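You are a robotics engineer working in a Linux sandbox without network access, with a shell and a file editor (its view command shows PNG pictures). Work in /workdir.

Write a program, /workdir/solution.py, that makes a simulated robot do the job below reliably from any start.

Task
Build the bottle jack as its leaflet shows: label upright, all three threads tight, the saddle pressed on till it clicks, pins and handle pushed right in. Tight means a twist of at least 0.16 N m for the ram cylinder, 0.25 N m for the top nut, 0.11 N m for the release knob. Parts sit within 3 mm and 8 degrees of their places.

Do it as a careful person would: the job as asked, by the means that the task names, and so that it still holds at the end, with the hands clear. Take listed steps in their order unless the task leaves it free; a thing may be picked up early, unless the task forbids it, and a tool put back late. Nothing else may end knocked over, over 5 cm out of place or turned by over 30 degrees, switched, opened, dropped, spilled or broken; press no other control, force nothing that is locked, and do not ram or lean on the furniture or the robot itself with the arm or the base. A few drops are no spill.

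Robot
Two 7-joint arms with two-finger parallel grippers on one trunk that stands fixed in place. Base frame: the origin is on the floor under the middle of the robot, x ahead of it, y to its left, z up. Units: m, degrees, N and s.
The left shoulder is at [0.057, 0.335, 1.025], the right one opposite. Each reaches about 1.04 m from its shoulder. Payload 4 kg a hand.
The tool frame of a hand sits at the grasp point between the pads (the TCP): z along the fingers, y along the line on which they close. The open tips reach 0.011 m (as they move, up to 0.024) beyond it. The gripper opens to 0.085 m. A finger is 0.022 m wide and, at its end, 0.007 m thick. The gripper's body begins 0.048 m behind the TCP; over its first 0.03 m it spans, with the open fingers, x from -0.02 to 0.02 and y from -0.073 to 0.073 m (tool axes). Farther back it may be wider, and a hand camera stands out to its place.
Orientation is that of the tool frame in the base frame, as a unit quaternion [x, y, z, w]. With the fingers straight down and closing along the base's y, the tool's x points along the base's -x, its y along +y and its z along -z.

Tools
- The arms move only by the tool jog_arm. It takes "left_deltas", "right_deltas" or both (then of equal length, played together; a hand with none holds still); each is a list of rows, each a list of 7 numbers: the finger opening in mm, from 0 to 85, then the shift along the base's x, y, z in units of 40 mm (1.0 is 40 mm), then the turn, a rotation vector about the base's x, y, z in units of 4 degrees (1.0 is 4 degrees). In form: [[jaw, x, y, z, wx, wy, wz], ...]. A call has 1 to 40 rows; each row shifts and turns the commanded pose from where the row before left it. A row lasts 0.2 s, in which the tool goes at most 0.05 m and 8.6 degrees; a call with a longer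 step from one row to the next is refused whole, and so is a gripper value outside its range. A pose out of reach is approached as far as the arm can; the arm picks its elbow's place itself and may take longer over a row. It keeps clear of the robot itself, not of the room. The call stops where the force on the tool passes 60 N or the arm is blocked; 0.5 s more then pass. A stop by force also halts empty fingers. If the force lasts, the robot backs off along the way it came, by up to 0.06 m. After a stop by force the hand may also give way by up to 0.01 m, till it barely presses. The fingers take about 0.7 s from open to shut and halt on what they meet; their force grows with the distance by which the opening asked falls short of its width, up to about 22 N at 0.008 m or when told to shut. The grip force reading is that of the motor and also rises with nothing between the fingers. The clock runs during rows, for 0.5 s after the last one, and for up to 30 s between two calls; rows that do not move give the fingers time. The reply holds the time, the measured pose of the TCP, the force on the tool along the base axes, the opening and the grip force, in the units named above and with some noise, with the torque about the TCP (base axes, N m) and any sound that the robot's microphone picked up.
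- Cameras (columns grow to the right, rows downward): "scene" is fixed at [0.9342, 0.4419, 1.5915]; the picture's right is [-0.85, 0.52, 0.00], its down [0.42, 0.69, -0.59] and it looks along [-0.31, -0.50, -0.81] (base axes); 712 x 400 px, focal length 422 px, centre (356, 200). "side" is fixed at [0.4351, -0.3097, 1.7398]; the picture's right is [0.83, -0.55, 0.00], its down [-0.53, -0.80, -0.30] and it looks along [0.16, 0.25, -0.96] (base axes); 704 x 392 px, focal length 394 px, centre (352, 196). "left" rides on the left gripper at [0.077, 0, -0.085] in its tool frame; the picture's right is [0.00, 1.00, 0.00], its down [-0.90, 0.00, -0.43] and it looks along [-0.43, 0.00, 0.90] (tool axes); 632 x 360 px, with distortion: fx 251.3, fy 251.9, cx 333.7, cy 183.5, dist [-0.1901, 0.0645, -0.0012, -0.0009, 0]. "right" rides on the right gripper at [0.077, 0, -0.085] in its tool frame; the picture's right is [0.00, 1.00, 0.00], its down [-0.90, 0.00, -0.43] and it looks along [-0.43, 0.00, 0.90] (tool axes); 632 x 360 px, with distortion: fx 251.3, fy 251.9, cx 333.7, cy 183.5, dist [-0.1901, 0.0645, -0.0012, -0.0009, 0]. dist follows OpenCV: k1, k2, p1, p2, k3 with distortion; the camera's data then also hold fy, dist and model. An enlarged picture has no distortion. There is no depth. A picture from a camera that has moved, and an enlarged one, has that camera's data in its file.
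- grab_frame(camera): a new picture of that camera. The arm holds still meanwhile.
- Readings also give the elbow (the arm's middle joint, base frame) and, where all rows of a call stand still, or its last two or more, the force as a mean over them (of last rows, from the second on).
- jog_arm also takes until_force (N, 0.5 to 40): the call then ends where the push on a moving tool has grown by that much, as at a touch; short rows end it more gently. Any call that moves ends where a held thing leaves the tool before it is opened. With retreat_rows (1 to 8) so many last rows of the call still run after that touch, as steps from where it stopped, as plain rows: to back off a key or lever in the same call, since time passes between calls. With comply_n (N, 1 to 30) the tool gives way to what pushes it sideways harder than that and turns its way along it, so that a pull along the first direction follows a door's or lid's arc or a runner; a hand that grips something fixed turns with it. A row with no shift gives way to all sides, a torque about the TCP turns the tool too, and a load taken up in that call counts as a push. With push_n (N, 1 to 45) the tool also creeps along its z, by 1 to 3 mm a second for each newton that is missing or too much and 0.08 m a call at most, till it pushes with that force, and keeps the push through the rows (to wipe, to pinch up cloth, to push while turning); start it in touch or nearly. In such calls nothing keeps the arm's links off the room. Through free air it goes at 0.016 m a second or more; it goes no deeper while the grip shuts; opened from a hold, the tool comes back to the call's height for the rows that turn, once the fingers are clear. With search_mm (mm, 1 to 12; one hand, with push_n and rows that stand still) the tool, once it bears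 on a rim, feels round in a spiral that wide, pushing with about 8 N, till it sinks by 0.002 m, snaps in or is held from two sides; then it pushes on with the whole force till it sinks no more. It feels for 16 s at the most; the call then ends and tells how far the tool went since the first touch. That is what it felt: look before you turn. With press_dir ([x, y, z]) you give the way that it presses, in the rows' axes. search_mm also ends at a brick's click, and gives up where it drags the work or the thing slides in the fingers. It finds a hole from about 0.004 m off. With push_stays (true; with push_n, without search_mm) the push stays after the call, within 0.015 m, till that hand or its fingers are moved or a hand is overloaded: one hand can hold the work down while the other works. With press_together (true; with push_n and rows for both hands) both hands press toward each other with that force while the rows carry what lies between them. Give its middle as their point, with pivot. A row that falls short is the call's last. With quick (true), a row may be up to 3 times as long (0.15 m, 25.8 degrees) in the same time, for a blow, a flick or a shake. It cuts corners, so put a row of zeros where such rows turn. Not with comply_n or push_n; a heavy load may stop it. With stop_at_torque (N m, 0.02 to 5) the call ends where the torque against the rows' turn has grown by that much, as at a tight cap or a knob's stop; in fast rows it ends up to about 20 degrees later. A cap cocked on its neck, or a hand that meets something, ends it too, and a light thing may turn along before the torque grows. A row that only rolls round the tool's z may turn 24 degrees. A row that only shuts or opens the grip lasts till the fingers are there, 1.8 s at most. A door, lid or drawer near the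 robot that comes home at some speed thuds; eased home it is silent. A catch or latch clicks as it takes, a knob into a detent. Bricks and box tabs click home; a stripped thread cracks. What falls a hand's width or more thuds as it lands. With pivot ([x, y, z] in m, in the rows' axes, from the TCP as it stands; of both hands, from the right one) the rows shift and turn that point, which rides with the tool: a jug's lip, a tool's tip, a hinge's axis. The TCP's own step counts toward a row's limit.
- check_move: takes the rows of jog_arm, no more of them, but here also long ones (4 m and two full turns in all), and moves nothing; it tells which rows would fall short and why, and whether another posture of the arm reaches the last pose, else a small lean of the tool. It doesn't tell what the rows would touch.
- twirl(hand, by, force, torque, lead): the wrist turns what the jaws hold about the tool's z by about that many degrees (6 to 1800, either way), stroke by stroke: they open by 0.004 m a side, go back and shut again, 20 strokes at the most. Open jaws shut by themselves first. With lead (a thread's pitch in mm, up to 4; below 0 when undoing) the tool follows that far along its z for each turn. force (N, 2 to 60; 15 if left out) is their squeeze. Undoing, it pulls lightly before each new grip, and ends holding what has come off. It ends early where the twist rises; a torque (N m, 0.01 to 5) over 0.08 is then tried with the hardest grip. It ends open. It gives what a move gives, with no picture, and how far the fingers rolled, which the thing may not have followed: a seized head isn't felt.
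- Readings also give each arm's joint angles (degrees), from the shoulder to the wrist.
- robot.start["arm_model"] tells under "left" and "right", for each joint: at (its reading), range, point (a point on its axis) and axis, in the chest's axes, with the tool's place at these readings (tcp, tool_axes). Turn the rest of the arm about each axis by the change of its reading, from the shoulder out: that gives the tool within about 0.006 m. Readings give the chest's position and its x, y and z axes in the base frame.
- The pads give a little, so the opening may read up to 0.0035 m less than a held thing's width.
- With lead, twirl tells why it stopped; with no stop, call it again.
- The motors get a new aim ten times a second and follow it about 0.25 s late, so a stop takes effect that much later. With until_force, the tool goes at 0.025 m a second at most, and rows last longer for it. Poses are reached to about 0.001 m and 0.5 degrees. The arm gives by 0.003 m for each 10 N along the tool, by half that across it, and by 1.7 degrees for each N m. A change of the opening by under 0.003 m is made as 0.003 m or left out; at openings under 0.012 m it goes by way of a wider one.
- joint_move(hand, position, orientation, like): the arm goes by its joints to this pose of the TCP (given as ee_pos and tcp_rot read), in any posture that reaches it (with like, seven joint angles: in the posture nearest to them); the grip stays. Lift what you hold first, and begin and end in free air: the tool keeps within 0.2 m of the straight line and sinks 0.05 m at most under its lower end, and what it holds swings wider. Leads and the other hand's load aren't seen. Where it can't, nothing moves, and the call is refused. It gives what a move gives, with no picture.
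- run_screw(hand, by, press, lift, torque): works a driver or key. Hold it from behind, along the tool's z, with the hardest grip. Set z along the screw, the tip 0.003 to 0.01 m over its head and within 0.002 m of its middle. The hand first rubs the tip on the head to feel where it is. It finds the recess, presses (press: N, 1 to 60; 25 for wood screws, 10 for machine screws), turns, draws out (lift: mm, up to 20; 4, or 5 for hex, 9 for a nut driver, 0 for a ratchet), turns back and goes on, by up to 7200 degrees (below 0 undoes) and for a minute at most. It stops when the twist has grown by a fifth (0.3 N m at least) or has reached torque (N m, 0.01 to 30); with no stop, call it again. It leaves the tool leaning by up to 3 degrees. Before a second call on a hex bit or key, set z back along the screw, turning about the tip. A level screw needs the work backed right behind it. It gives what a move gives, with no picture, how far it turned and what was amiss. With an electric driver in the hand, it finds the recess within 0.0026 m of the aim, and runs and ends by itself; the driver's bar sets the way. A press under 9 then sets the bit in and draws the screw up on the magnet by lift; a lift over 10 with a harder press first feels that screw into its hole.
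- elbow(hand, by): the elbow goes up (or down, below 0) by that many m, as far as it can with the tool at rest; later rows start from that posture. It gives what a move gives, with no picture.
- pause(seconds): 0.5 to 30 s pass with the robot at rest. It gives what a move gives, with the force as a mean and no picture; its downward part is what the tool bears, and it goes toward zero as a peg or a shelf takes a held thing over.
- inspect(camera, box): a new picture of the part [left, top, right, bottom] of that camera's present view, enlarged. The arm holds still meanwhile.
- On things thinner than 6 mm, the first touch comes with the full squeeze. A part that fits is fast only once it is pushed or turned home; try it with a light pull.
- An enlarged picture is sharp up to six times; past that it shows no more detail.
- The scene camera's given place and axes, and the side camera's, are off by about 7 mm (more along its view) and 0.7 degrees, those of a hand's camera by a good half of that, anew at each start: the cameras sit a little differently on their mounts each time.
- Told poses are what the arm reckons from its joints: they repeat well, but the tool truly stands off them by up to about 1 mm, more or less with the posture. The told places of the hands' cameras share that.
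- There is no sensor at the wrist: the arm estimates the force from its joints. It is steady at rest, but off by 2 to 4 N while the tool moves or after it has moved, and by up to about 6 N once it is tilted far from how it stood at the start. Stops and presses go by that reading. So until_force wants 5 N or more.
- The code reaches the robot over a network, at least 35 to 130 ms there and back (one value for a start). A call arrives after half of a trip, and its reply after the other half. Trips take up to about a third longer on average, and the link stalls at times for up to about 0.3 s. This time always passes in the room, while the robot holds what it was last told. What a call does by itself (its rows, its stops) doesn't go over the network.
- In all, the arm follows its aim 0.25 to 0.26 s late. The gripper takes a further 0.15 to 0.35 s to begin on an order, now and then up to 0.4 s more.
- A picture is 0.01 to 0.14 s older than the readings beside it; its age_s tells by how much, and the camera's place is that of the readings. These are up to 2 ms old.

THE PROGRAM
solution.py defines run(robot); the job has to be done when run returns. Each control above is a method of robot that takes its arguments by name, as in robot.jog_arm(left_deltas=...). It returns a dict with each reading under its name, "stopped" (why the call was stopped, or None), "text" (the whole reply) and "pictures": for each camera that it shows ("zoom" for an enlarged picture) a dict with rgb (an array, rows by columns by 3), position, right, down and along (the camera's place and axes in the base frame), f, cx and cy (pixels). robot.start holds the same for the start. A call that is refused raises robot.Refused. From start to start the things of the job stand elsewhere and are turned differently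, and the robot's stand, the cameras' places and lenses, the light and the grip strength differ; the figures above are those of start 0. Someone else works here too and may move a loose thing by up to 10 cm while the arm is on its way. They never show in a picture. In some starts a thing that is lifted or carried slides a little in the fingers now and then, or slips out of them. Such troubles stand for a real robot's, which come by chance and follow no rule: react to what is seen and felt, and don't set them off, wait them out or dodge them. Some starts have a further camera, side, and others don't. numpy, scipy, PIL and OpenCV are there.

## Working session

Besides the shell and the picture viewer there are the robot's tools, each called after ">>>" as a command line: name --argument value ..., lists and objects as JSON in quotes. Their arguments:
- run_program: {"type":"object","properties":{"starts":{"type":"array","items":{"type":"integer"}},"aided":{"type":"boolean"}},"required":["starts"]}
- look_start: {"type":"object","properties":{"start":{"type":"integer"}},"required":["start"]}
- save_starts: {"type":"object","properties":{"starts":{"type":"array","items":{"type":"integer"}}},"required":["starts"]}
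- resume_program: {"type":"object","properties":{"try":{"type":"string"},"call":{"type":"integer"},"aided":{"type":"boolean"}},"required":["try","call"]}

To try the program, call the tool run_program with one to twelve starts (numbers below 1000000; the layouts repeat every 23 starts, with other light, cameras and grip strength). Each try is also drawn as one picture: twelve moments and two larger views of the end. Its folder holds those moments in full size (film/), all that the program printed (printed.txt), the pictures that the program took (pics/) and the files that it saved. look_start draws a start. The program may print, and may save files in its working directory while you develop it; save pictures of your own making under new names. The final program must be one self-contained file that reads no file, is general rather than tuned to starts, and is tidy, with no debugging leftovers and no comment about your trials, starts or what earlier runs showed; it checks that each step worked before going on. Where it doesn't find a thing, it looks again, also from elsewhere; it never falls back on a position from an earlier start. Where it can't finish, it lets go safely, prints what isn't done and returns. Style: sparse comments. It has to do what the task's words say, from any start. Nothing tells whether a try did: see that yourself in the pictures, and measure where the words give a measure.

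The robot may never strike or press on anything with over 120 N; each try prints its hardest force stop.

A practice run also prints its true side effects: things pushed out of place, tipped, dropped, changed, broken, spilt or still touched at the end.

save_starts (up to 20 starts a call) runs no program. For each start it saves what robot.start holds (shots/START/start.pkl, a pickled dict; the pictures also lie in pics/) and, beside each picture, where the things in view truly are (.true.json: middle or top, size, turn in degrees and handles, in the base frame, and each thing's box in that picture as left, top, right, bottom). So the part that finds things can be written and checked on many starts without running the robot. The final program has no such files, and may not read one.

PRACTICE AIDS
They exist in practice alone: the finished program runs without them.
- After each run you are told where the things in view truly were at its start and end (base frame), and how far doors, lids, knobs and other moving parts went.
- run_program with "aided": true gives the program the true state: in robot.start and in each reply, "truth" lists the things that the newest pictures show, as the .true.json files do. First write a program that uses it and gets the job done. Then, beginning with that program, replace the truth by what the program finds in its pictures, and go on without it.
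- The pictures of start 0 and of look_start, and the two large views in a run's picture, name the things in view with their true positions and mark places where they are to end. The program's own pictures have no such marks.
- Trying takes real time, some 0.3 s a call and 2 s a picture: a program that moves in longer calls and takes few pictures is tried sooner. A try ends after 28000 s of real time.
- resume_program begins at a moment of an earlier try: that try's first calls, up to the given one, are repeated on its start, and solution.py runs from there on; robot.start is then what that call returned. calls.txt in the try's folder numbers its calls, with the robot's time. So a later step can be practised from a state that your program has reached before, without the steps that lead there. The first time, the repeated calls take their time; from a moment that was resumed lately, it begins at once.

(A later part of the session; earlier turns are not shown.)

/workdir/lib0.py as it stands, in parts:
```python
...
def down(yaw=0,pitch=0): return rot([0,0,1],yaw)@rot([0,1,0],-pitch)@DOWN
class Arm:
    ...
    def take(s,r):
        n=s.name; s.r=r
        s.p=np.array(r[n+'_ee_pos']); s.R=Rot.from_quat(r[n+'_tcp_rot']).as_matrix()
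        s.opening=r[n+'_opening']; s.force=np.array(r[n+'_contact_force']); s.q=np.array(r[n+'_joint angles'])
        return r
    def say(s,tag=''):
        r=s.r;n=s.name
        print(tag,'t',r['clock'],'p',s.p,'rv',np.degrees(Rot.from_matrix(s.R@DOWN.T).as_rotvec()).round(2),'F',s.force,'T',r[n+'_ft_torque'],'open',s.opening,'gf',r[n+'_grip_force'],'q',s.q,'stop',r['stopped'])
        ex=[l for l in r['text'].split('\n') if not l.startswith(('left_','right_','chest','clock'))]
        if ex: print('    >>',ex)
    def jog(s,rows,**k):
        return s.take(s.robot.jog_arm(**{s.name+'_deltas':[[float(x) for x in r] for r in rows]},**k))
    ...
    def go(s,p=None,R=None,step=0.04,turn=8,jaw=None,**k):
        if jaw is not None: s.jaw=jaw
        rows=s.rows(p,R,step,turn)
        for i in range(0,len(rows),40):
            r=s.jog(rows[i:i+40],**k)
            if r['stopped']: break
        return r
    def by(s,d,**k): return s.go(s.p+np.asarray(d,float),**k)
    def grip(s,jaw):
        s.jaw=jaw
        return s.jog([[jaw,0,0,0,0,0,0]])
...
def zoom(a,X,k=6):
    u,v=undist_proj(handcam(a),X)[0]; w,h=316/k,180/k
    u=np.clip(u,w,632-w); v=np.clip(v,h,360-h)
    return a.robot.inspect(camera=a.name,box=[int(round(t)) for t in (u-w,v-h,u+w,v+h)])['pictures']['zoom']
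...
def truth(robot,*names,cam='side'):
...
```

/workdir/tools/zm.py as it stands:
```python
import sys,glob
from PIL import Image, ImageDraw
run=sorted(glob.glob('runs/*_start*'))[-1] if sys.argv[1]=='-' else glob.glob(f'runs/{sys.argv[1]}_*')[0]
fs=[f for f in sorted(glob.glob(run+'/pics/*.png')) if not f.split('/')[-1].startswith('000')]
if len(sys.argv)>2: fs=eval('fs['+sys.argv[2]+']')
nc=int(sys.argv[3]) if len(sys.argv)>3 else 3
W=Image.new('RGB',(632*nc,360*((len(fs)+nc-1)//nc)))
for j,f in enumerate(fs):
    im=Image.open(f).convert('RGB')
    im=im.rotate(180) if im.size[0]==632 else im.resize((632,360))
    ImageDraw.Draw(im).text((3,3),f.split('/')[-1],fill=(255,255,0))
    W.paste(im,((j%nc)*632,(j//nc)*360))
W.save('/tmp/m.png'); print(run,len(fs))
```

View /workdir/start0/pics/000_scene.png

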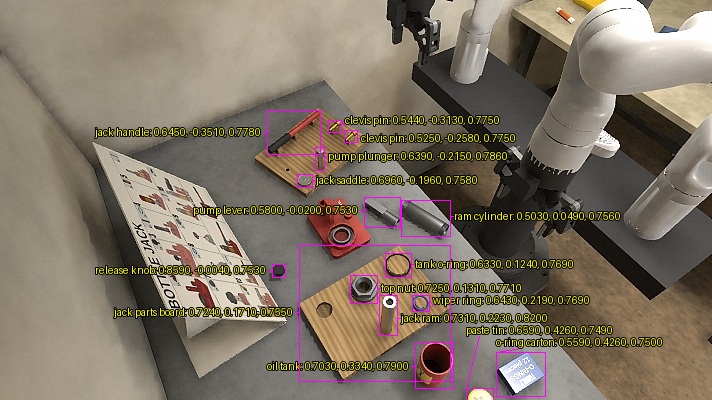

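```bash
cd /workdir; cat solution.py | tail -60; cat tools/lay.py; python3 tools/lay.py; ls shots/14 shots/14/pics 2>/dev/null; ls runs/007_start14; cat shots/14/pics/*scene.true.json | head -c 3500
```

```text
    return a.robot.inspect(camera=a.name,box=[int(round(t)) for t in (u-w,v-h,u+w,v+h)])['pictures']['zoom']
def look(a,X,dist,R,k=6,off=0.0):
    p=a.cam_at(X,dist,R)+handcam(type('o',(),dict(p=np.zeros(3),R=R)))['down']*off*dist
    a.go(p,R)
    return zoom(a,X,k)
def truth(robot,*names,cam='side'):
    r=robot.grab_frame(camera=cam)
    t=r.get('truth')
    t=t['things'] if isinstance(t,dict) else t
    out={}
    for x in t:
        if x['name'] in names:
            print('   truth',{k:v for k,v in x.items() if k not in('box','size')}); out[x['name']]=x
    return out
def fk(m,q):
    R=np.eye(3); t=np.zeros(3); pts=[];axs=[]
    for a0,qq,p,ax in zip(m['at'],q,m['point'],m['axis']):
        p=np.array(p); ax=unit(ax)
        pts.append(R@p+t); axs.append(R@ax)
        Q=rot(ax,qq-a0)
        t=t+R@(p-Q@p); R=R@Q
    o=np.array([0,0,1.0248])
    return np.array(pts)+o,np.array(axs),R@np.array(m['tcp'])+t+o,R@np.array(m['tool_axes']).T
def jm(a,p,R,like=None):
    k={} if like is None else dict(like=[float(x) for x in like])
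    try: a.take(a.robot.joint_move(hand=a.name,position=[float(x) for x in p],orientation=Rot.from_matrix(R).as_quat().tolist(),**k))
    except a.robot.Refused as e: print('refused',e)
def brief(a,tag=''):
    r=a.r; ex=[l for l in r['text'].split('\n') if not l.startswith(('left_','right_','chest','clock')) and 'joints allow' not in l]
    print(tag,'t',r['clock'],a.p,np.degrees(Rot.from_matrix(a.R@DOWN.T).as_rotvec()).round(1),'F',a.force,'T',r[a.name+'_ft_torque'],'o',a.opening,'q',a.q,'el',r[a.name+'_elbow'],ex or '')
Arm.say=brief
import time
def run(robot):
    t0=time.time()
    L=Arm(robot,'left'); A=Arm(robot,'right'); log=[]
    def keep(a,tag,pic): log.append(dict(tag=tag,hand=a.name,p=a.p,R=a.R,w=a.opening,q=a.q,pic=pic))
    def view(a,tag,X,dist,R,k,more=()):
        p=a.cam_at(X,dist,R)+R@np.array([-0.9,0,-0.43])*0.12*dist
        if a.p[2]<0.96: a.go([a.p[0],a.p[1],0.97])
        r=a.go([p[0],p[1],max(p[2],0.97)],R)
        if p[2]<0.97: a.go(p,R)
        a.say(tag); keep(a,tag,zoom(a,X,k))
        for t,Y,kk in more: keep(a,t,zoom(a,Y,kk))
    A.take(robot.elbow(hand='right',by=0.2))
    for a in (A,L):
        for j in (85,50,20,85):
            a.grip(j); keep(a,'pads',robot.inspect(camera=a.name,box=[190,205,478,360])['pictures']['zoom'])
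    L.go([0.4,0.4,1.05])
    B=[0.589,-0.04,0.78]
    for R in (down(0,0),down(0,35),down(-90,0),down(-180,0),down(-45,20)):
        view(A,'base',B,0.27,R,2.8,[('socket',[0.606,-0.004,0.765],6),('knob',[0.62,-0.142,0.755],6),('cyl',[0.706,-0.113,0.756],3.5),('tank',[0.697,0.04,0.79],3)])
    for R in (down(0,0),down(-80,0),down(0,35)):
        view(A,'board2',[0.534,-0.292,0.77],0.3,R,1.8,[('plunger',[0.575,-0.228,0.79],5),('saddle',[0.635,-0.23,0.76],6),('pins',[0.452,-0.256,0.775],4),('handle',[0.532,-0.357,0.778],2.6),('nut',[0.47,-0.123,0.753],5)])
    A.go([0.4,-0.3,1.05],down(0,0))
    for R in (down(0,0),down(-90,0),down(0,35)):
        view(L,'board1',[0.60,0.203,0.78],0.33,R,1.7,[('ram',[0.63,0.255,0.84],2.5),('ramtop',[0.63,0.255,0.895],6),('oring',[0.53,0.159,0.769],6),('wiper',[0.542,0.254,0.769],6)])
    for R in (down(0,0),down(-70,20),down(-110,20)):
        view(L,'lever',[0.395,0.041,0.753],0.24,R,4)
    pickle.dump(log,open('log.pkl','wb'))
    print('real',time.time()-t0,len(log))
import json,glob,pickle
import numpy as np
T={}
for s in range(20):
    d={}
    for f in glob.glob(f'shots/{s}/pics/*.true.json'):
        for t in json.load(open(f))['things']:
            d[(t['name'],tuple(t['centre']))]=t
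    T[s]=d
names=sorted({k[0] for d in T.values() for k in d})
print(names)
for n in names:
    if n in('paste tin','o-ring carton'): continue
    print(n)
    out=[]
    for s in T:
        for k,t in T[s].items():
            if k[0]==n: out.append(f"{s}:{t['centre']} y{t['yaw']:.0f} t{t['tilt']}".replace(', ',','))
    print('  ', [t['size'] for d in T.values() for k,t in d.items() if k[0]==n][0], ' | '.join(out))
for s in range(20):
    d=pickle.load(open(f'shots/{s}/start.pkl','rb'))
    print(s,list(d['pictures']),d['chest position'],d['left_ee_pos'],d['right_ee_pos'],d['pictures']['left']['f'],d['pictures']['left']['rgb'].shape,d['pictures']['left'].get('dist'))
['clevis pin', 'jack base', 'jack handle', 'jack parts board', 'jack ram', 'jack saddle', 'o-ring carton', 'oil tank', 'paste tin', 'pump lever', 'pump plunger', 'ram cylinder', 'release knob', 'tank o-ring', 'top nut', 'wiper ring']
clevis pin
   [0.016, 0.04, 0.016] 0:[0.525,-0.258,0.775] y-71 t0 | 0:[0.544,-0.313,0.775] y-71 t0 | 1:[0.509,-0.296,0.775] y-83 t0 | 1:[0.516,-0.353,0.775] y-83 t0 | 2:[0.419,-0.213,0.775] y-80 t0 | 2:[0.429,-0.27,0.775] y-80 t0 | 3:[0.496,-0.143,0.775] y-104 t0 | 3:[0.482,-0.2,0.775] y-104 t0 | 4:[0.524,-0.246,0.775] y-96 t0 | 4:[0.519,-0.304,0.775] y-96 t0 | 5:[0.557,-0.316,0.775] y-83 t0 | 5:[0.564,-0.373,0.775] y-83 t0 | 6:[0.58,-0.123,0.775] y-91 t0 | 6:[0.579,-0.181,0.775] y-91 t0 | 7:[0.598,-0.293,0.775] y-81 t0 | 7:[0.607,-0.351,0.775] y-81 t0 | 8:[0.479,-0.185,0.775] y-88 t0 | 8:[0.481,-0.243,0.775] y-88 t0 | 9:[0.572,-0.263,0.775] y-83 t0 | 9:[0.578,-0.32,0.775] y-83 t0 | 10:[0.58,-0.238,0.775] y-93 t0 | 10:[0.577,-0.296,0.775] y-93 t0 | 11:[0.491,-0.311,0.775] y-85 t0 | 11:[0.496,-0.369,0.775] y-85 t0 | 12:[0.609,-0.237,0.775] y-84 t0 | 12:[0.615,-0.295,0.775] y-84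 t0 | 13:[0.475,-0.286,0.775] y-101 t0 | 13:[0.463,-0.343,0.775] y-101 t0 | 14:[0.453,-0.227,0.775] y-92 t0 | 14:[0.451,-0.285,0.775] y-92 t0 | 15:[0.448,-0.311,0.775] y-84 t0 | 15:[0.453,-0.369,0.775] y-84 t0 | 16:[0.559,-0.231,0.775] y-84 t0 | 16:[0.566,-0.288,0.775] y-84 t0 | 17:[0.467,-0.246,0.775] y-79 t0 | 17:[0.478,-0.303,0.775] y-79 t0 | 18:[0.543,-0.225,0.775] y-101 t0 | 18:[0.532,-0.282,0.775] y-101 t0 | 19:[0.526,-0.165,0.775] y-119 t0 | 19:[0.498,-0.215,0.775] y-119 t0
jack base
   [0.142, 0.1, 0.096] 4:[0.589,-0.04,0.788] y-90 t0 | 5:[0.689,-0.09,0.788] y-90 t0 | 6:[0.689,0.01,0.788] y-90 t0 | 7:[0.689,-0.09,0.788] y-90 t0 | 8:[0.589,0.01,0.788] y-90 t0 | 9:[0.689,-0.04,0.788] y-90 t0 | 10:[0.689,-0.04,0.788] y-90 t0 | 11:[0.639,-0.09,0.788] y-90 t0 | 12:[0.689,-0.04,0.788] y-90 t0 | 13:[0.589,-0.09,0.788] y-90 t0 | 14:[0.589,-0.04,0.788] y-90 t0 | 15:[0.589,-0.14,0.788] y-90 t0 | 16:[0.689,-0.04,0.788] y-90 t0 | 19:[0.589,0.01,0.788] y-90 t0
jack handle
   [0.19, 0.02, 0.02] 0:[0.645,-0.351,0.778] y19 t4 | 1:[0.608,-0.411,0.778] y7 t4 | 2:[0.523,-0.323,0.778] y10 t4 | 3:[0.547,-0.286,0.778] y-14 t4 | 4:[0.595,-0.38,0.778] y-6 t4 | 5:[0.655,-0.431,0.778] y7 t4 | 6:[0.662,-0.25,0.778] y-1 t4 | 7:[0.701,-0.405,0.778] y9 t4 | 8:[0.566,-0.309,0.778] y2 t4 | 9:[0.67,-0.379,0.778] y7 t4 | 10:[0.657,-0.369,0.778] y-3 t4 | 11:[0.586,-0.429,0.778] y5 t4 | 12:[0.705,-0.354,0.778] y6 t4 | 13:[0.531,-0.426,0.778] y-12 t4 | 14:[0.532,-0.357,0.778] y-2 t4 | 15:[0.543,-0.429,0.778] y6 t4 | 16:[0.656,-0.347,0.778] y6 t4 | 17:[0.573,-0.355,0.778] y11 t4 | 18:[0.6,-0.365,0.778] y-11 t4 | 19:[0.539,-0.316,0.778] y-29 t4
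jack parts board
   [0.176, 0.26, 0.03] 0:[0.724,0.171,0.755] y-89 t0 | 1:[0.574,0.141,0.755] y-90 t0 | 1:[0.6,-0.347,0.759] y-83 t0 | 2:[0.509,0.265,0.755] y-90 t0 | 2:[0.512,-0.26,0.759] y-80 t0 | 3:[0.563,-0.224,0.759] y-104 t0 | 3:[0.601,0.228,0.755] y-86 t0 | 4:[0.533,0.2,0.755] y-78 t0 | 5:[0.629,0.108,0.755] y-80 t0 | 5:[0.647,-0.367,0.759] y-83 t0 | 6:[0.64,0.227,0.755] y-100 t0 | 6:[0.663,-0.186,0.759] y-91 t0 | 7:[0.69,-0.341,0.759] y-81 t0 | 7:[0.694,0.18,0.755] y-118 t0 | 8:[0.564,-0.244,0.759] y-88 t0 | 9:[0.654,0.236,0.755] y-83 t0 | 10:[0.66,-0.304,0.759] y-93 t0 | 10:[0.719,0.193,0.755] y-90 t0 | 11:[0.582,0.094,0.755] y-93 t0 | 11:[0.58,-0.365,0.759] y-85 t0 | 12:[0.698,-0.29,0.759] y-84 t0 | 13:[0.544,-0.363,0.759] y-101 t0 | 13:[0.577,0.144,0.755] y-96 t0 | 14:[0.622,0.203,0.755] y-90 t0 | 14:[0.534,-0.292,0.759] y-92 t0 | 15:[0.534,0.116,0.755] y-110 t0 | 15:[0.537,-0.365,0.759] y-84 t0 | 16:[0.677,0.159,0.755] y-95 t0 | 17:[0.648,0.165,0.755] y-100 t0 | 17:[0.561,-0.291,0.759] y-79 t0 | 18:[0.655,0.094,0.755] y-86 t0 | 18:[0.613,-0.302,0.759] y-101 t0 | 19:[0.57,-0.259,0.759] y-119 t0
jack ram
   [0.024, 0.024, 0.149] 0:[0.731,0.223,0.82] y-89 t0 | 1:[0.582,0.193,0.82] y-90 t0 | 2:[0.516,0.317,0.82] y-90 t0 | 3:[0.605,0.281,0.82] y-86 t0 | 4:[0.53,0.253,0.82] y-78 t0 | 5:[0.628,0.161,0.82] y-80 t0 | 6:[0.657,0.277,0.82] y-100 t0 | 7:[0.726,0.222,0.82] y-118 t0 | 8:[0.575,0.276,0.82] y-96 t0 | 9:[0.655,0.288,0.82] y-83 t0 | 10:[0.727,0.245,0.82] y-90 t0 | 11:[0.592,0.146,0.82] y-93 t0 | 12:[0.697,0.218,0.82] y-93 t0 | 13:[0.59,0.195,0.82] y-96 t0 | 14:[0.63,0.255,0.82] y-90 t0 | 15:[0.56,0.162,0.82] y-110 t0 | 16:[0.689,0.21,0.82] y-95 t0 | 17:[0.665,0.215,0.82] y-100 t0 | 18:[0.659,0.146,0.82] y-86 t0 | 19:[0.594,0.265,0.82] y-85 t0
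jack saddle
   [0.036, 0.036, 0.02] 0:[0.696,-0.196,0.758] y-71 t0 | 1:[0.688,-0.269,0.758] y-83 t0 | 2:[0.699,-0.195,0.75] y-156 t0 | 3:[0.71,-0.056,0.75] y171 t0 | 4:[0.705,-0.261,0.758] y-96 t0 | 5:[0.79,-0.141,0.75] y49 t0 | 6:[0.808,-0.019,0.75] y-83 t0 | 7:[0.777,-0.261,0.758] y-81 t0 | 8:[0.623,-0.107,0.75] y-88 t0 | 9:[0.78,-0.148,0.75] y180 t0 | 10:[0.837,-0.126,0.75] y-139 t0 | 11:[0.671,-0.29,0.758] y-85 t0 | 12:[0.852,-0.148,0.75] y-2 t0 | 13:[0.653,-0.318,0.758] y-101 t0 | 14:[0.635,-0.23,0.758] y-92 t0 | 15:[0.628,-0.289,0.758] y-84 t0 | 16:[0.781,-0.098,0.75] y13 t0 | 17:[0.645,-0.208,0.758] y-79 t0 | 18:[0.722,-0.257,0.758] y-101 t0 | 19:[0.687,-0.248,0.758] y-119 t0
oil tank
   [0.056, 0.056, 0.1] 0:[0.703,0.334,0.79] y72 t0 | 1:[0.69,-0.12,0.79] y-2 t0 | 2:[0.597,0.308,0.808] y-90 t0 | 3:[0.625,0.386,0.79] y-123 t0 | 4:[0.712,0.039,0.79] y175 t0 | 5:[0.708,0.285,0.79] y152 t0 | 6:[0.854,0.278,0.79] y-95 t0 | 7:[0.791,0.175,0.808] y-118 t0 | 8:[0.696,-0.006,0.79] y-179 t0 | 9:[0.8,-0.076,0.79] y-170 t0 | 10:[0.807,0.235,0.808] y-90 t0 | 11:[0.657,0.282,0.79] y-170 t0 | 12:[0.739,0.338,0.79] y142 t0 | 13:[0.708,-0.022,0.79] y-56 t0 | 14:[0.697,0.04,0.79] y-44 t0 | 15:[0.632,0.126,0.808] y-110 t0 | 16:[0.695,0.33,0.79] y-152 t0 | 17:[0.64,0.332,0.79] y-92 t0 | 18:[0.552,0.285,0.79] y4 t0 | 19:[0.688,-0.046,0.79] y0 t0
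pump lever
   [0.096, 0.021, 0.025] 0:[0.58,-0.02,0.753] y108 t0 | 1:[0.416,-0.133,0.753] y113 t0 | 2:[0.377,-0.037,0.753] y77 t0 | 3:[0.705,0.038,0.753] y-56 t0 | 4:[0.581,-0.282,0.771] y-96 t0 | 5:[0.619,-0.338,0.771] y-83 t0 | 6:[0.639,-0.154,0.771] y-91 t0 | 7:[0.662,-0.314,0.771] y-81 t0 | 8:[0.407,-0.05,0.753] y-65 t0 | 9:[0.51,-0.097,0.753] y-106 t0 | 10:[0.54,-0.082,0.753] y-113 t0 | 11:[0.553,-0.336,0.771] y-85 t0 | 12:[0.559,-0.043,0.753] y136 t0 | 13:[0.378,-0.069,0.753] y-80 t0 | 14:[0.395,0.041,0.753] y146 t0 | 15:[0.413,-0.138,0.753] y-103 t0 | 16:[0.622,-0.254,0.771] y-84 t0 | 17:[0.531,-0.265,0.771] y-79 t0 | 18:[0.75,-0.101,0.753] y-75 t0 | 19:[0.489,-0.049,0.753] y-76 t0
pump plunger
   [0.02, 0.014, 0.08] 0:[0.639,-0.215,0.786] y-71 t0 | 1:[0.629,-0.276,0.786] y-83 t0 | 2:[0.538,-0.188,0.786] y-80 t0 | 3:[0.615,-0.169,0.786] y-104 t0 | 4:[0.646,-0.254,0.786] y-96 t0 | 5:[0.677,-0.296,0.786] y-83 t0 | 6:[0.702,-0.12,0.786] y-91 t0 | 7:[0.717,-0.27,0.786] y-81 t0 | 8:[0.6,-0.177,0.786] y-88 t0 | 9:[0.692,-0.244,0.786] y-83 t0 | 10:[0.701,-0.24,0.786] y-93 t0 | 11:[0.611,-0.296,0.786] y-85 t0 | 12:[0.729,-0.221,0.786] y-84 t0 | 13:[0.595,-0.306,0.786] y-101 t0 | 14:[0.575,-0.228,0.786] y-92 t0 | 15:[0.568,-0.295,0.786] y-84 t0 | 16:[0.68,-0.214,0.786] y-84 t0 | 17:[0.586,-0.219,0.786] y-79 t0 | 18:[0.663,-0.245,0.786] y-101 t0 | 19:[0.635,-0.22,0.786] y-119 t0
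ram cylinder
   [0.032, 0.032, 0.118] 0:[0.503,0.049,0.756] y-70 t90 | 1:[0.672,-0.017,0.756] y-56 t90 | 2:[0.465,0.106,0.756] y10 t90 | 3:[0.437,0.054,0.756] y-136 t90 | 4:[0.404,-0.051,0.756] y-177 t90 | 5:[0.565,0.265,0.756] y164 t90 | 6:[0.577,0.006,0.756] y58 t90 | 7:[0.581,-0.12,0.756] y-129 t90 | 8:[0.647,0.382,0.756] y-12 t90 | 9:[0.532,0.083,0.756] y18 t90 | 10:[0.694,0.336,0.755] y48 t90 | 11:[0.762,-0.132,0.756] y113 t90 | 12:[0.776,0.114,0.805] y-93 t0 | 13:[0.717,-0.137,0.756] y-93 t90 | 14:[0.706,-0.113,0.756] y-48 t90 | 15:[0.477,-0.17,0.756] y-79 t90 | 16:[0.575,-0.027,0.756] y120 t90 | 17:[0.736,-0.035,0.756] y-91 t90 | 18:[0.712,0.235,0.756] y-7 t90 | 19:[0.388,0.134,0.756] y-73 t90
release knob
   [0.026, 0.026, 0.027] 0:[0.859,-0.004,0.753] y-24 t0 | 1:[0.672,-0.192,0.753] y-62 t0 | 2:[0.714,-0.123,0.753] y-145 t0 | 3:[0.426,-0.056,0.753] y135 t0 | 4:[0.685,-0.128,0.753] y163 t0 | 5:[0.539,-0.143,0.753] y-26 t0 | 6:[0.761,-0.183,0.76] y-91 t0 | 7:[0.787,-0.322,0.76] y-81 t0 | 8:[0.68,-0.077,0.753] y-46 t0 | 9:[0.581,-0.045,0.753] y-81 t0 | 10:[0.849,-0.217,0.753] y-115 t0 | 11:[0.438,-0.184,0.753] y152 t0 | 12:[0.581,-0.117,0.753] y13 t0 | 13:[0.591,-0.21,0.753] y169 t0 | 14:[0.62,-0.142,0.753] y12 t0 | 15:[0.719,-0.255,0.753] y142 t0 | 16:[0.833,-0.172,0.753] y51 t0 | 17:[0.506,-0.002,0.753] y-163 t0 | 18:[0.79,-0.333,0.753] y72 t0 | 19:[0.717,0.073,0.753] y-33 t0
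tank o-ring
   [0.058, 0.058, 0.006] 0:[0.633,0.124,0.769] y-89 t0 | 1:[0.482,0.096,0.769] y-90 t0 | 2:[0.417,0.22,0.769] y-90 t0 | 3:[0.512,0.177,0.769] y-86 t0 | 4:[0.453,0.137,0.769] y-78 t0 | 5:[0.546,0.048,0.769] y-80 t0 | 6:[0.541,0.2,0.769] y-100 t0 | 7:[0.592,0.184,0.769] y-118 t0 | 8:[0.465,0.191,0.769] y-96 t0 | 9:[0.568,0.179,0.769] y-83 t0 | 10:[0.627,0.148,0.769] y-90 t0 | 11:[0.487,0.054,0.769] y-93 t0 | 12:[0.592,0.126,0.769] y-93 t0 | 13:[0.48,0.11,0.769] y-96 t0 | 14:[0.53,0.159,0.769] y-90 t0 | 15:[0.433,0.105,0.769] y-110 t0 | 16:[0.582,0.121,0.769] y-95 t0 | 17:[0.55,0.137,0.769] y-100 t0 | 18:[0.566,0.042,0.769] y-86 t0 | 19:[0.502,0.16,0.769] y-85 t0
top nut
   [0.057, 0.057, 0.026] 0:[0.725,0.131,0.771] y-89 t0 | 1:[0.558,0.287,0.753] y10 t0 | 2:[0.457,-0.068,0.753] y98 t0 | 3:[0.604,0.188,0.771] y-86 t0 | 4:[0.4,0.038,0.753] y-19 t0 | 5:[0.636,0.069,0.771] y-80 t0 | 6:[0.478,-0.049,0.753] y-98 t0 | 7:[0.581,-0.042,0.753] y-103 t0 | 8:[0.557,0.185,0.771] y-96 t0 | 9:[0.659,0.196,0.771] y-83 t0 | 10:[0.478,0.051,0.753] y-165 t0 | 11:[0.478,-0.072,0.753] y-84 t0 | 12:[0.81,-0.008,0.753] y68 t0 | 13:[0.572,0.105,0.771] y-96 t0 | 14:[0.47,-0.123,0.753] y-128 t0 | 15:[0.725,-0.148,0.753] y-79 t0 | 16:[0.674,0.119,0.771] y-95 t0 | 17:[0.548,0.334,0.753] y-85 t0 | 18:[0.657,0.054,0.771] y-86 t0 | 19:[0.506,0.388,0.753] y-39 t0
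wiper ring
   [0.035, 0.035, 0.006] 0:[0.643,0.219,0.769] y-89 t0 | 1:[0.494,0.191,0.769] y-90 t0 | 2:[0.429,0.315,0.769] y-90 t0 | 3:[0.518,0.273,0.769] y-86 t0 | 4:[0.444,0.232,0.769] y-78 t0 | 5:[0.542,0.144,0.769] y-80 t0 | 6:[0.57,0.291,0.769] y-100 t0 | 7:[0.647,0.262,0.769] y-118 t0 | 8:[0.487,0.284,0.769] y-96 t0 | 9:[0.568,0.275,0.769] y-83 t0 | 10:[0.64,0.243,0.769] y-90 t0 | 11:[0.505,0.148,0.769] y-93 t0 | 12:[0.609,0.22,0.769] y-93 t0 | 13:[0.503,0.203,0.769] y-96 t0 | 14:[0.542,0.254,0.769] y-90 t0 | 15:[0.476,0.19,0.769] y-110 t0 | 16:[0.601,0.215,0.769] y-95 t0 | 17:[0.578,0.229,0.769] y-100 t0 | 18:[0.571,0.138,0.769] y-86 t0 | 19:[0.506,0.256,0.769] y-85 t0
0 ['scene', 'right', 'left', 'side'] [-0.0, 0.0001, 1.0248] [0.4856, 0.2439, 1.014] [0.4284, -0.1663, 1.0613] 251.3 (360, 632, 3) [-0.1901  0.0645 -0.0012 -0.0009  0.    ]
1 ['scene', 'right', 'left', 'side'] [0.0004, -0.0, 1.0247] [0.4998, 0.213, 0.9907] [0.5328, -0.331, 1.0075] 251.3 (360, 632, 3) [-0.1901  0.0645 -0.0012 -0.0009  0.    ]
2 ['scene', 'right', 'left', 'side'] [0.0003, -0.0, 1.0249] [0.4753, 0.2633, 1.0165] [0.4421, -0.1268, 1.042] 251.3 (360, 632, 3) [-0.1901  0.0645 -0.0012 -0.0009  0.    ]
3 ['scene', 'right', 'left', 'side'] [-0.0001, 0.0, 1.025] [0.5323, 0.3311, 0.9984] [0.5016, -0.2084, 1.006] 251.3 (360, 632, 3) [-0.1901  0.0645 -0.0012 -0.0009  0.    ]
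4 ['scene', 'right', 'left', 'side'] [-0.0, 0.0, 1.0248] [0.5131, 0.178, 1.0202] [0.4289, -0.1654, 1.0909] 251.3 (360, 632, 3) [-0.1901  0.0645 -0.0012 -0.0009  0.    ]
5 ['scene', 'right', 'left', 'side'] [-0.0001, -0.0, 1.0248] [0.4409, 0.1319, 1.0605] [0.4893, -0.237, 1.0595] 251.3 (360, 632, 3) [-0.1901  0.0645 -0.0012 -0.0009  0.    ]
6 ['scene', 'right', 'left', 'side'] [-0.0, 0.0001, 1.0248] [0.5039, 0.2034, 1.0479] [0.4299, -0.1632, 1.0835] 251.3 (360, 632, 3) [-0.1901  0.0645 -0.0012 -0.0009  0.    ]
7 ['scene', 'right', 'left', 'side'] [-0.0, -0.0001, 1.0247] [0.4508, 0.0924, 1.0493] [0.5003, -0.2124, 1.0523] 251.3 (360, 632, 3) [-0.1901  0.0645 -0.0012 -0.0009  0.    ]
8 ['scene', 'right', 'left', 'side'] [0.0001, -0.0001, 1.0248] [0.5119, 0.3619, 1.0375] [0.5161, -0.1689, 0.9895] 251.3 (360, 632, 3) [-0.1901  0.0645 -0.0012 -0.0009  0.    ]
9 ['scene', 'right', 'left', 'side'] [-0.0002, 0.0001, 1.0249] [0.4938, 0.2273, 1.0586] [0.4455, -0.1168, 1.0486] 251.3 (360, 632, 3) [-0.1901  0.0645 -0.0012 -0.0009  0.    ]
10 ['scene', 'right', 'left', 'side'] [-0.0001, -0.0, 1.0248] [0.5009, 0.2106, 1.0533] [0.5256, -0.1377, 0.9875] 251.3 (360, 632, 3) [-0.1901  0.0645 -0.0012 -0.0009  0.    ]
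11 ['scene', 'right', 'left', 'side'] [-0.0001, 0.0001, 1.0249] [0.4485, 0.1025, 1.0883] [0.4695, -0.2739, 1.0929] 251.3 (360, 632, 3) [-0.1901  0.0645 -0.0012 -0.0009  0.    ]
12 ['scene', 'right', 'left', 'side'] [0.0, 0.0002, 1.0249] [0.4896, 0.2353, 1.0699] [0.4989, -0.215, 1.0051] 251.3 (360, 632, 3) [-0.1901  0.0645 -0.0012 -0.0009  0.    ]
13 ['scene', 'right', 'left', 'side'] [-0.0001, 0.0, 1.0245] [0.4439, 0.1193, 1.0486] [0.5446, -0.3553, 1.013] 251.3 (360, 632, 3) [-0.1901  0.0645 -0.0012 -0.0009  0.    ]
14 ['scene', 'right', 'left', 'side'] [-0.0002, 0.0, 1.0248] [0.5052, 0.2006, 0.9872] [0.4973, -0.2186, 1.0082] 251.3 (360, 632, 3) [-0.1901  0.0645 -0.0012 -0.0009  0.    ]
15 ['scene', 'right', 'left', 'side'] [-0.0, -0.0, 1.0248] [0.4526, 0.0826, 1.032] [0.4568, -0.2947, 1.0457] 251.3 (360, 632, 3) [-0.1901  0.0645 -0.0012 -0.0009  0.    ]
16 ['scene', 'right', 'left', 'side'] [0.0, -0.0, 1.0247] [0.514, 0.1762, 0.9844] [0.4321, -0.1568, 1.0794] 251.3 (360, 632, 3) [-0.1901  0.0645 -0.0012 -0.0009  0.    ]
17 ['scene', 'right', 'left', 'side'] [0.0, -0.0001, 1.0248] [0.497, 0.2188, 1.0558] [0.4326, -0.1558, 1.0866] 251.3 (360, 632, 3) [-0.1901  0.0645 -0.0012 -0.0009  0.    ]
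18 ['scene', 'right', 'left', 'side'] [0.0001, 0.0, 1.0249] [0.5218, 0.15, 1.012] [0.4619, -0.2872, 1.0542] 251.3 (360, 632, 3) [-0.1901  0.0645 -0.0012 -0.0009  0.    ]
19 ['scene', 'right', 'left', 'side'] [0.0001, 0.0002, 1.0246] [0.4409, 0.3176, 1.0727] [0.5266, -0.1335, 0.991] 251.3 (360, 632, 3) [-0.1901  0.0645 -0.0012 -0.0009  0.    ]
shots/14:
pics
start.pkl

shots/14/pics:
000_left.json
000_left.png
000_left.true.json
000_right.json
000_right.png
000_right.true.json
000_scene.json
000_scene.png
000_scene.true.json
000_side.json
000_side.png
000_side.true.json
calls.txt
film
film.png
log.pkl
pics
printed.txt
solution.py
{"time_s": 0.0, "things": [{"name": "tank o-ring", "centre": [0.53, 0.159, 0.769], "size": [0.058, 0.058, 0.006], "yaw": -90.0, "tilt": 0, "foot_top_z": [0.766, 0.772], "box": [348, 294, 381, 323]}, {"name": "oil tank", "centre": [0.697, 0.04, 0.79], "size": [0.056, 0.056, 0.1], "yaw": -44.0, "tilt": 0, "foot_top_z": [0.74, 0.84], "box": [234, 237, 274, 297]}, {"name": "jack ram", "centre": [0.63, 0.255, 0.82], "size": [0.024, 0.024, 0.149], "yaw": -90.0, "tilt": 0, "foot_top_z": [0.746, 0.895], "box": [304, 325, 327, 388]}, {"name": "wiper ring", "centre": [0.542, 0.254, 0.769], "size": [0.035, 0.035, 0.006], "yaw": -90.0, "tilt": 0, "foot_top_z": [0.766, 0.772], "box": [363, 351, 385, 372]}, {"name": "pump plunger", "centre": [0.575, -0.228, 0.786], "size": [0.02, 0.014, 0.08], "yaw": -92.0, "tilt": 0, "foot_top_z": [0.746, 0.826], "box": [291, 147, 301, 175]}, {"name": "pump lever", "centre": [0.395, 0.041, 0.753], "size": [0.096, 0.021, 0.025], "yaw": 146.0, "tilt": 0, "foot_top_z": [0.74, 0.765], "box": [389, 234, 440, 258]}, {"name": "clevis pin", "centre": [0.453, -0.227, 0.775], "size": [0.016, 0.04, 0.016], "yaw": -92.0, "tilt": 0, "foot_top_z":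 [0.767, 0.783], "box": [340, 154, 359, 162]}, {"name": "clevis pin", "centre": [0.451, -0.285, 0.775], "size": [0.016, 0.04, 0.016], "yaw": -92.0, "tilt": 0, "foot_top_z": [0.767, 0.783], "box": [335, 139, 353, 147]}, {"name": "jack handle", "centre": [0.532, -0.357, 0.778], "size": [0.19, 0.02, 0.02], "yaw": -2.0, "tilt": 4, "foot_top_z": [0.767, 0.789], "box": [265, 122, 343, 140]}, {"name": "ram cylinder", "centre": [0.706, -0.113, 0.756], "size": [0.032, 0.032, 0.118], "yaw": -48.0, "tilt": 90, "foot_top_z": [0.74, 0.772], "box": [217, 203, 271, 239]}, {"name": "top nut", "centre": [0.47, -0.123, 0.753], "size": [0.057, 0.057, 0.026], "yaw": -128.0, "tilt": 0, "foot_top_z": [0.74, 0.766], "box": [341, 186, 362, 210]}, {"name": "jack saddle", "centre": [0.635, -0.23, 0.758], "size": [0.036, 0.036, 0.02], "yaw": -92.0, "tilt": 0, "foot_top_z": [0.748, 0.768], "box": [262, 169, 279, 182]}, {"name": "release knob", "centre": [0.62, -0.142, 0.753], "size": [0.026, 0.026, 0.027], "yaw": 12.0, "tilt": 0, "foot_top_z": [0.74, 0.767], "box": [277, 195, 290, 209]}, {"name": "jack parts board", "centre": [0.622, 0.203, 0.755], "size": [0.176, 0.26, 0.03], "yaw": -90.0, "tilt": 0, "foot_top_z": [0.74, 0.769], "box": [230, 287, 412, 400]}, {"name": "jack parts board", "centre": [0.534, -0.292, 0.759], "size": [0.19, 0.25, 0.038], "yaw": -92.0, "tilt": 0, "foot_top_z": [0.74, 0.778], "box": [253, 124, 367, 193]}, {"name": "jack base", "centre": [0.589, -0.04, 0.788], "size": [0.142, 0.1, 0.096], "yaw": -90.0, "tilt": 0, "foot_top_z": [0.74, 0.836], "box": [278, 197, 340, 272]}]}
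```

```bash
cd /workdir; cat > /tmp/e.py <<'EOF'
def run(robot):
    L=Arm(robot,'left'); A=Arm(robot,'right')
    A.take(robot.elbow(hand='right',by=0.2))
    L.go([0.4,0.4,1.05])
    O=np.array([0.599,-0.006,0.74])
    A.go([0.62,-0.142,0.95],down(-45),jaw=40)
    A.go([0.62,-0.142,0.781]); A.grip(0); A.say('grip')
    A.by([0,0,0.12]); truth(robot,'release knob')
    b=O+[-0.043,-0.044,0]
    A.go([b[0],b[1],0.9],down(0)); A.go([b[0],b[1],0.781+0.034]); A.say('over'); truth(robot,'release knob')
    zoom(A,[b[0],b[1],0.77],4)
    A.go(A.p-[0,0,0.02],until_force=6,step=0.002); A.say('touch'); truth(robot,'release knob')
    A.jog([[0,0,0,0,0,0,0]]*10,push_n=6,search_mm=3); A.say('search'); truth(robot,'release knob')
    zoom(A,[b[0],b[1],0.77],4)
    for i in range(4):
        A.take(robot.twirl(hand='right',by=360,force=15,torque=0.15,lead=1.25)); A.say('twirl'); truth(robot,'release knob','jack base')
    zoom(A,[b[0],b[1],0.77],4)
EOF
cat lib0.py /tmp/e.py > solution.py
```

```text
(no output)
```

>>> run_program --starts '[14]' --aided true

```text
start 14: the program ran to its end; ended at 84 s after 25 calls; force stops 0; side effects: none; picture: runs/008_start14/film.png
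truly, at the start (base frame, m): tank o-ring middle [0.53, 0.159, 0.769], turned -90.0 degrees; oil tank middle [0.697, 0.04, 0.79], turned -44.0 degrees; jack ram middle [0.63, 0.255, 0.82], turned -90.0 degrees; wiper ring middle [0.542, 0.254, 0.769], turned -90.0 degrees; pump plunger middle [0.575, -0.228, 0.786], turned -92.0 degrees; pump lever middle [0.395, 0.041, 0.753], turned 146.0 degrees; clevis pin middle [0.453, -0.227, 0.775], turned -92.0 degrees; clevis pin middle [0.451, -0.285, 0.775], turned -92.0 degrees; jack handle middle [0.532, -0.357, 0.778], turned -2.0 degrees; ram cylinder middle [0.706, -0.113, 0.756], turned -48.0 degrees; top nut middle [0.47, -0.123, 0.753], turned -128.0 degrees; jack saddle middle [0.635, -0.23, 0.758], turned -92.0 degrees; release knob middle [0.62, -0.142, 0.753], turned 12.0 degrees; jack parts board middle [0.622, 0.203, 0.755], turned -90.0 degrees; jack parts board middle [0.534, -0.292, 0.759], turned -92.0 degrees; jack base middle [0.589, -0.04, 0.788], turned -90.0 degrees
truly, at the end (base frame, m): tank o-ring middle [0.53, 0.159, 0.769], turned -90.0 degrees; oil tank middle [0.697, 0.04, 0.79], turned -44.0 degrees; jack ram middle [0.63, 0.255, 0.82], turned -90.0 degrees; wiper ring middle [0.542, 0.254, 0.769], turned -90.0 degrees; pump plunger middle [0.575, -0.228, 0.786], turned -92.0 degrees; pump lever middle [0.395, 0.041, 0.753], turned 146.0 degrees; clevis pin middle [0.453, -0.227, 0.775], turned -92.0 degrees; clevis pin middle [0.451, -0.285, 0.775], turned -92.0 degrees; jack handle middle [0.532, -0.357, 0.778], turned -2.0 degrees; ram cylinder middle [0.706, -0.113, 0.756], turned -48.0 degrees; top nut middle [0.47, -0.123, 0.753], turned -128.0 degrees; jack saddle middle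 [0.635, -0.23, 0.758], turned -92.0 degrees; release knob middle [0.559, -0.049, 0.774], turned -21.0 degrees; jack base middle [0.594, -0.048, 0.788], turned -106.0 degrees; jack parts board middle [0.534, -0.292, 0.759], turned -92.0 degrees; jack parts board middle [0.622, 0.203, 0.755], turned -90.0 degrees
t': 0, 'foot_top_z': [0.766, 0.793]}
search t 33.3 [ 0.5544 -0.0496  0.8017] [-0.1 -0.2 -0.3] F [-1.2  3.1  5.4] T [-0.12, 0.09, 0.04] o 0.0241 q [ 19.   51.  -19.8  77.6  19.1  54.6 136.6] el [0.3699, -0.229, 1.2911] ['the right tool went since the first touch: [-0.0015, 0.0007, -0.0007]']
   truth {'name': 'release knob', 'centre': [0.555, -0.049, 0.774], 'yaw': 67.0, 'tilt': 0, 'foot_top_z': [0.761, 0.788]}
twirl t 47.4 [ 0.5566 -0.049   0.8013] [ -0.4  -0.6 -75.8] F [-1.1  0.2 -1.2] T [0.02, -0.36, -0.06] o 0.0361 q [28.7 49.4 -2.  77.3  2.8 53.4 72.5] el [0.343, -0.181, 1.2991] ['fingers rolled: 61.0', 'strokes: 3', 'stopped: the twist at the wrist rose to the torque asked for']
   truth {'name': 'release knob', 'centre': [0.557, -0.05, 0.774], 'yaw': -9.0, 'tilt': 0, 'foot_top_z': [0.761, 0.788]}
   truth {'name': 'jack base', 'centre': [0.591, -0.043, 0.788], 'yaw': -95.0, 'tilt': 0, 'foot_top_z': [0.74, 0.836]}
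twirl t 59.4 [ 0.5573 -0.048   0.8019] [ -1.   -1.1 -79.4] F [ 0.4 -0.3 -1.4] T [0.12, 0.04, 0.04] o 0.0361 q [29.6 49.7 -1.  76.6  2.6 54.2 68.8] el [0.3421, -0.1759, 1.2971] ['fingers rolled: 3.0', 'strokes: 2', 'stopped: the twist at the wrist rose to the torque asked for']
   truth {'name': 'release knob', 'centre': [0.558, -0.05, 0.774], 'yaw': -12.0, 'tilt': 0, 'foot_top_z': [0.761, 0.788]}
   truth {'name': 'jack base', 'centre': [0.592, -0.044, 0.788], 'yaw': -98.0, 'tilt': 0, 'foot_top_z': [0.74, 0.836]}
twirl t 71.4 [ 0.5581 -0.0475  0.8019] [ -1.4  -1.6 -84.2] F [ 0.1  0.2 -0.5] T [-0.14, -0.02, -0.16] o 0.0361 q [30.4 49.9  0.  76.   2.1 54.8 64.2] el [0.3399, -0.1721, 1.2961] ['fingers rolled: 2.0', 'strokes: 2', 'stopped: the twist at the wrist rose to the torque asked for']
   truth {'name': 'release knob', 'centre': [0.559, -0.049, 0.774], 'yaw': -17.0, 'tilt': 0, 'foot_top_z': [0.761, 0.788]}
   truth {'name': 'jack base', 'centre': [0.593, -0.046, 0.788], 'yaw': -102.0, 'tilt': 0, 'foot_top_z': [0.74, 0.836]}
twirl t 83.8 [ 0.559  -0.0469  0.8021] [ -1.6  -2.  -88.4] F [ 0.   1.7 -0.4] T [-0.44, -0.07, -0.18] o 0.0361 q [31.  50.2  0.9 75.4  1.8 55.5 60.1] el [0.3401, -0.1681, 1.2939] ['fingers rolled: 1.0', 'strokes: 2', 'stopped: the twist at the wrist rose to the torque asked for']
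   truth {'name': 'release knob', 'centre': [0.559, -0.049, 0.774], 'yaw': -21.0, 'tilt': 0, 'foot_top_z': [0.761, 0.788]}
   truth {'name': 'jack base', 'centre': [0.594, -0.048, 0.788], 'yaw': -106.0, 'tilt': 0, 'foot_top_z': [0.74, 0.836]}
```

```bash
cd /workdir; cat runs/008_start14/printed.txt | head -20; ls runs/008_start14/pics; cat runs/008_start14/calls.txt; python3 tools/zm.py - 
```

```text
grip t 8.8 [ 0.6194 -0.1417  0.7812] [ -0.1   0.  -45. ] F [-0.3  0.8 -1.4] T [-0.05, -0.02, -0.08] o 0.0252 q [ 14.4  53.7  -8.2  72.8   8.2  54.1 110.8] el [0.3891, -0.251, 1.2751] 
   truth {'name': 'release knob', 'centre': [0.62, -0.142, 0.874], 'yaw': 13.0, 'tilt': 0, 'foot_top_z': [0.861, 0.888]}
over t 13.2 [ 0.5555 -0.0496  0.8151] [0.2 0.3 0. ] F [0.8 0.8 0.5] T [-0.3, 0.09, -0.13] o 0.0252 q [ 19.   50.  -19.4  76.5  17.4  56.5 138.4] el [0.365, -0.2309, 1.2971] 
   truth {'name': 'release knob', 'centre': [0.557, -0.049, 0.787], 'yaw': 58.0, 'tilt': 1, 'foot_top_z': [0.774, 0.801]}
touch t 15.7 [ 0.5556 -0.0499  0.8064] [0.2 0.2 0. ] F [ 0.9 -1.7 -0.7] T [-0.06, 0.04, -0.03] o 0.0249 q [ 19.   50.7 -19.3  77.   17.8  55.4 138.1] el [0.368, -0.2299, 1.293] ["stopped in row 8 (right hand): the force on the tool changed by as much as was asked; the commanded pose now lies on the row's line, as far along as the tool got"]
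   truth {'name': 'release knob', 'centre': [0.556, -0.049, 0.78], 'yaw': 62.0, 'tilt': 0, 'foot_top_z': [0.766, 0.793]}
search t 33.3 [ 0.5544 -0.0496  0.8017] [-0.1 -0.2 -0.3] F [-1.2  3.1  5.4] T [-0.12, 0.09, 0.04] o 0.0241 q [ 19.   51.  -19.8  77.6  19.1  54.6 136.6] el [0.3699, -0.229, 1.2911] ['the right tool went since the first touch: [-0.0015, 0.0007, -0.0007]']
   truth {'name': 'release knob', 'centre': [0.555, -0.049, 0.774], 'yaw': 67.0, 'tilt': 0, 'foot_top_z': [0.761, 0.788]}
twirl t 47.4 [ 0.5566 -0.049   0.8013] [ -0.4  -0.6 -75.8] F [-1.1  0.2 -1.2] T [0.02, -0.36, -0.06] o 0.0361 q [28.7 49.4 -2.  77.3  2.8 53.4 72.5] el [0.343, -0.181, 1.2991] ['fingers rolled: 61.0', 'strokes: 3', 'stopped: the twist at the wrist rose to the torque asked for']
   truth {'name': 'release knob', 'centre': [0.557, -0.05, 0.774], 'yaw': -9.0, 'tilt': 0, 'foot_top_z': [0.761, 0.788]}
   truth {'name': 'jack base', 'centre': [0.591, -0.043, 0.788], 'yaw': -95.0, 'tilt': 0, 'foot_top_z': [0.74, 0.836]}
twirl t 59.4 [ 0.5573 -0.048   0.8019] [ -1.   -1.1 -79.4] F [ 0.4 -0.3 -1.4] T [0.12, 0.04, 0.04] o 0.0361 q [29.6 49.7 -1.  76.6  2.6 54.2 68.8] el [0.3421, -0.1759, 1.2971] ['fingers rolled: 3.0', 'strokes: 2', 'stopped: the twist at the wrist rose to the torque asked for']
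   truth {'name': 'release knob', 'centre': [0.558, -0.05, 0.774], 'yaw': -12.0, 'tilt': 0, 'foot_top_z': [0.761, 0.788]}
   truth {'name': 'jack base', 'centre': [0.592, -0.044, 0.788], 'yaw': -98.0, 'tilt': 0, 'foot_top_z': [0.74, 0.836]}
twirl t 71.4 [ 0.5581 -0.0475  0.8019] [ -1.4  -1.6 -84.2] F [ 0.1  0.2 -0.5] T [-0.14, -0.02, -0.16] o 0.0361 q [30.4 49.9  0.  76.   2.1 54.8 64.2] el [0.3399, -0.1721, 1.2961] ['fingers rolled: 2.0', 'strokes: 2', 'stopped: the twist at the wrist rose to the torque asked for']
   truth {'name': 'release knob', 'centre': [0.559, -0.049, 0.774], 'yaw': -17.0, 'tilt': 0, 'foot_top_z': [0.761, 0.788]}
   truth {'name': 'jack base', 'centre': [0.593, -0.046, 0.788], 'yaw': -102.0, 'tilt': 0, 'foot_top_z': [0.74, 0.836]}
twirl t 83.8 [ 0.559  -0.0469  0.8021] [ -1.6  -2.  -88.4] F [ 0.   1.7 -0.4] T [-0.44, -0.07, -0.18] o 0.0361 q [31.  50.2  0.9 75.4  1.8 55.5 60.1] el [0.3401, -0.1681, 1.2939] ['fingers rolled: 1.0', 'strokes: 2', 'stopped: the twist at the wrist rose to the torque asked for']
   truth {'name': 'release knob', 'centre': [0.559, -0.049, 0.774], 'yaw': -21.0, 'tilt': 0, 'foot_top_z': [0.761, 0.788]}
   truth {'name': 'jack base', 'centre': [0.594, -0.048, 0.788], 'yaw': -106.0, 'tilt': 0, 'foot_top_z': [0.74, 0.836]}
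000_left.json
000_left.png
000_right.json
000_right.png
000_scene.json
000_scene.png
000_side.json
000_side.png
008_side.json
008_side.png
012_side.json
012_side.png
013_zoom.json
013_zoom.png
015_side.json
015_side.png
018_side.json
018_side.png
019_zoom.json
019_zoom.png
022_side.json
022_side.png
025_side.json
025_side.png
028_side.json
028_side.png
031_side.json
031_side.png
032_zoom.json
032_zoom.png
1 2.0 s elbow
2 4.0 s jog_arm
3 5.8 s jog_arm
4 7.4 s jog_arm
5 8.8 s jog_arm
6 10.1 s jog_arm
7 10.2 s grab_frame
8 12.0 s jog_arm
9 13.2 s jog_arm
10 13.4 s grab_frame
11 13.5 s inspect
12 15.7 s jog_arm
13 15.8 s grab_frame
14 33.3 s jog_arm
15 33.4 s grab_frame
16 33.5 s inspect
17 47.4 s twirl
18 47.5 s grab_frame
19 59.4 s twirl
20 59.5 s grab_frame
21 71.4 s twirl
22 71.6 s grab_frame
23 83.8 s twirl
24 83.9 s grab_frame
25 84.1 s inspect
runs/008_start14 11
```

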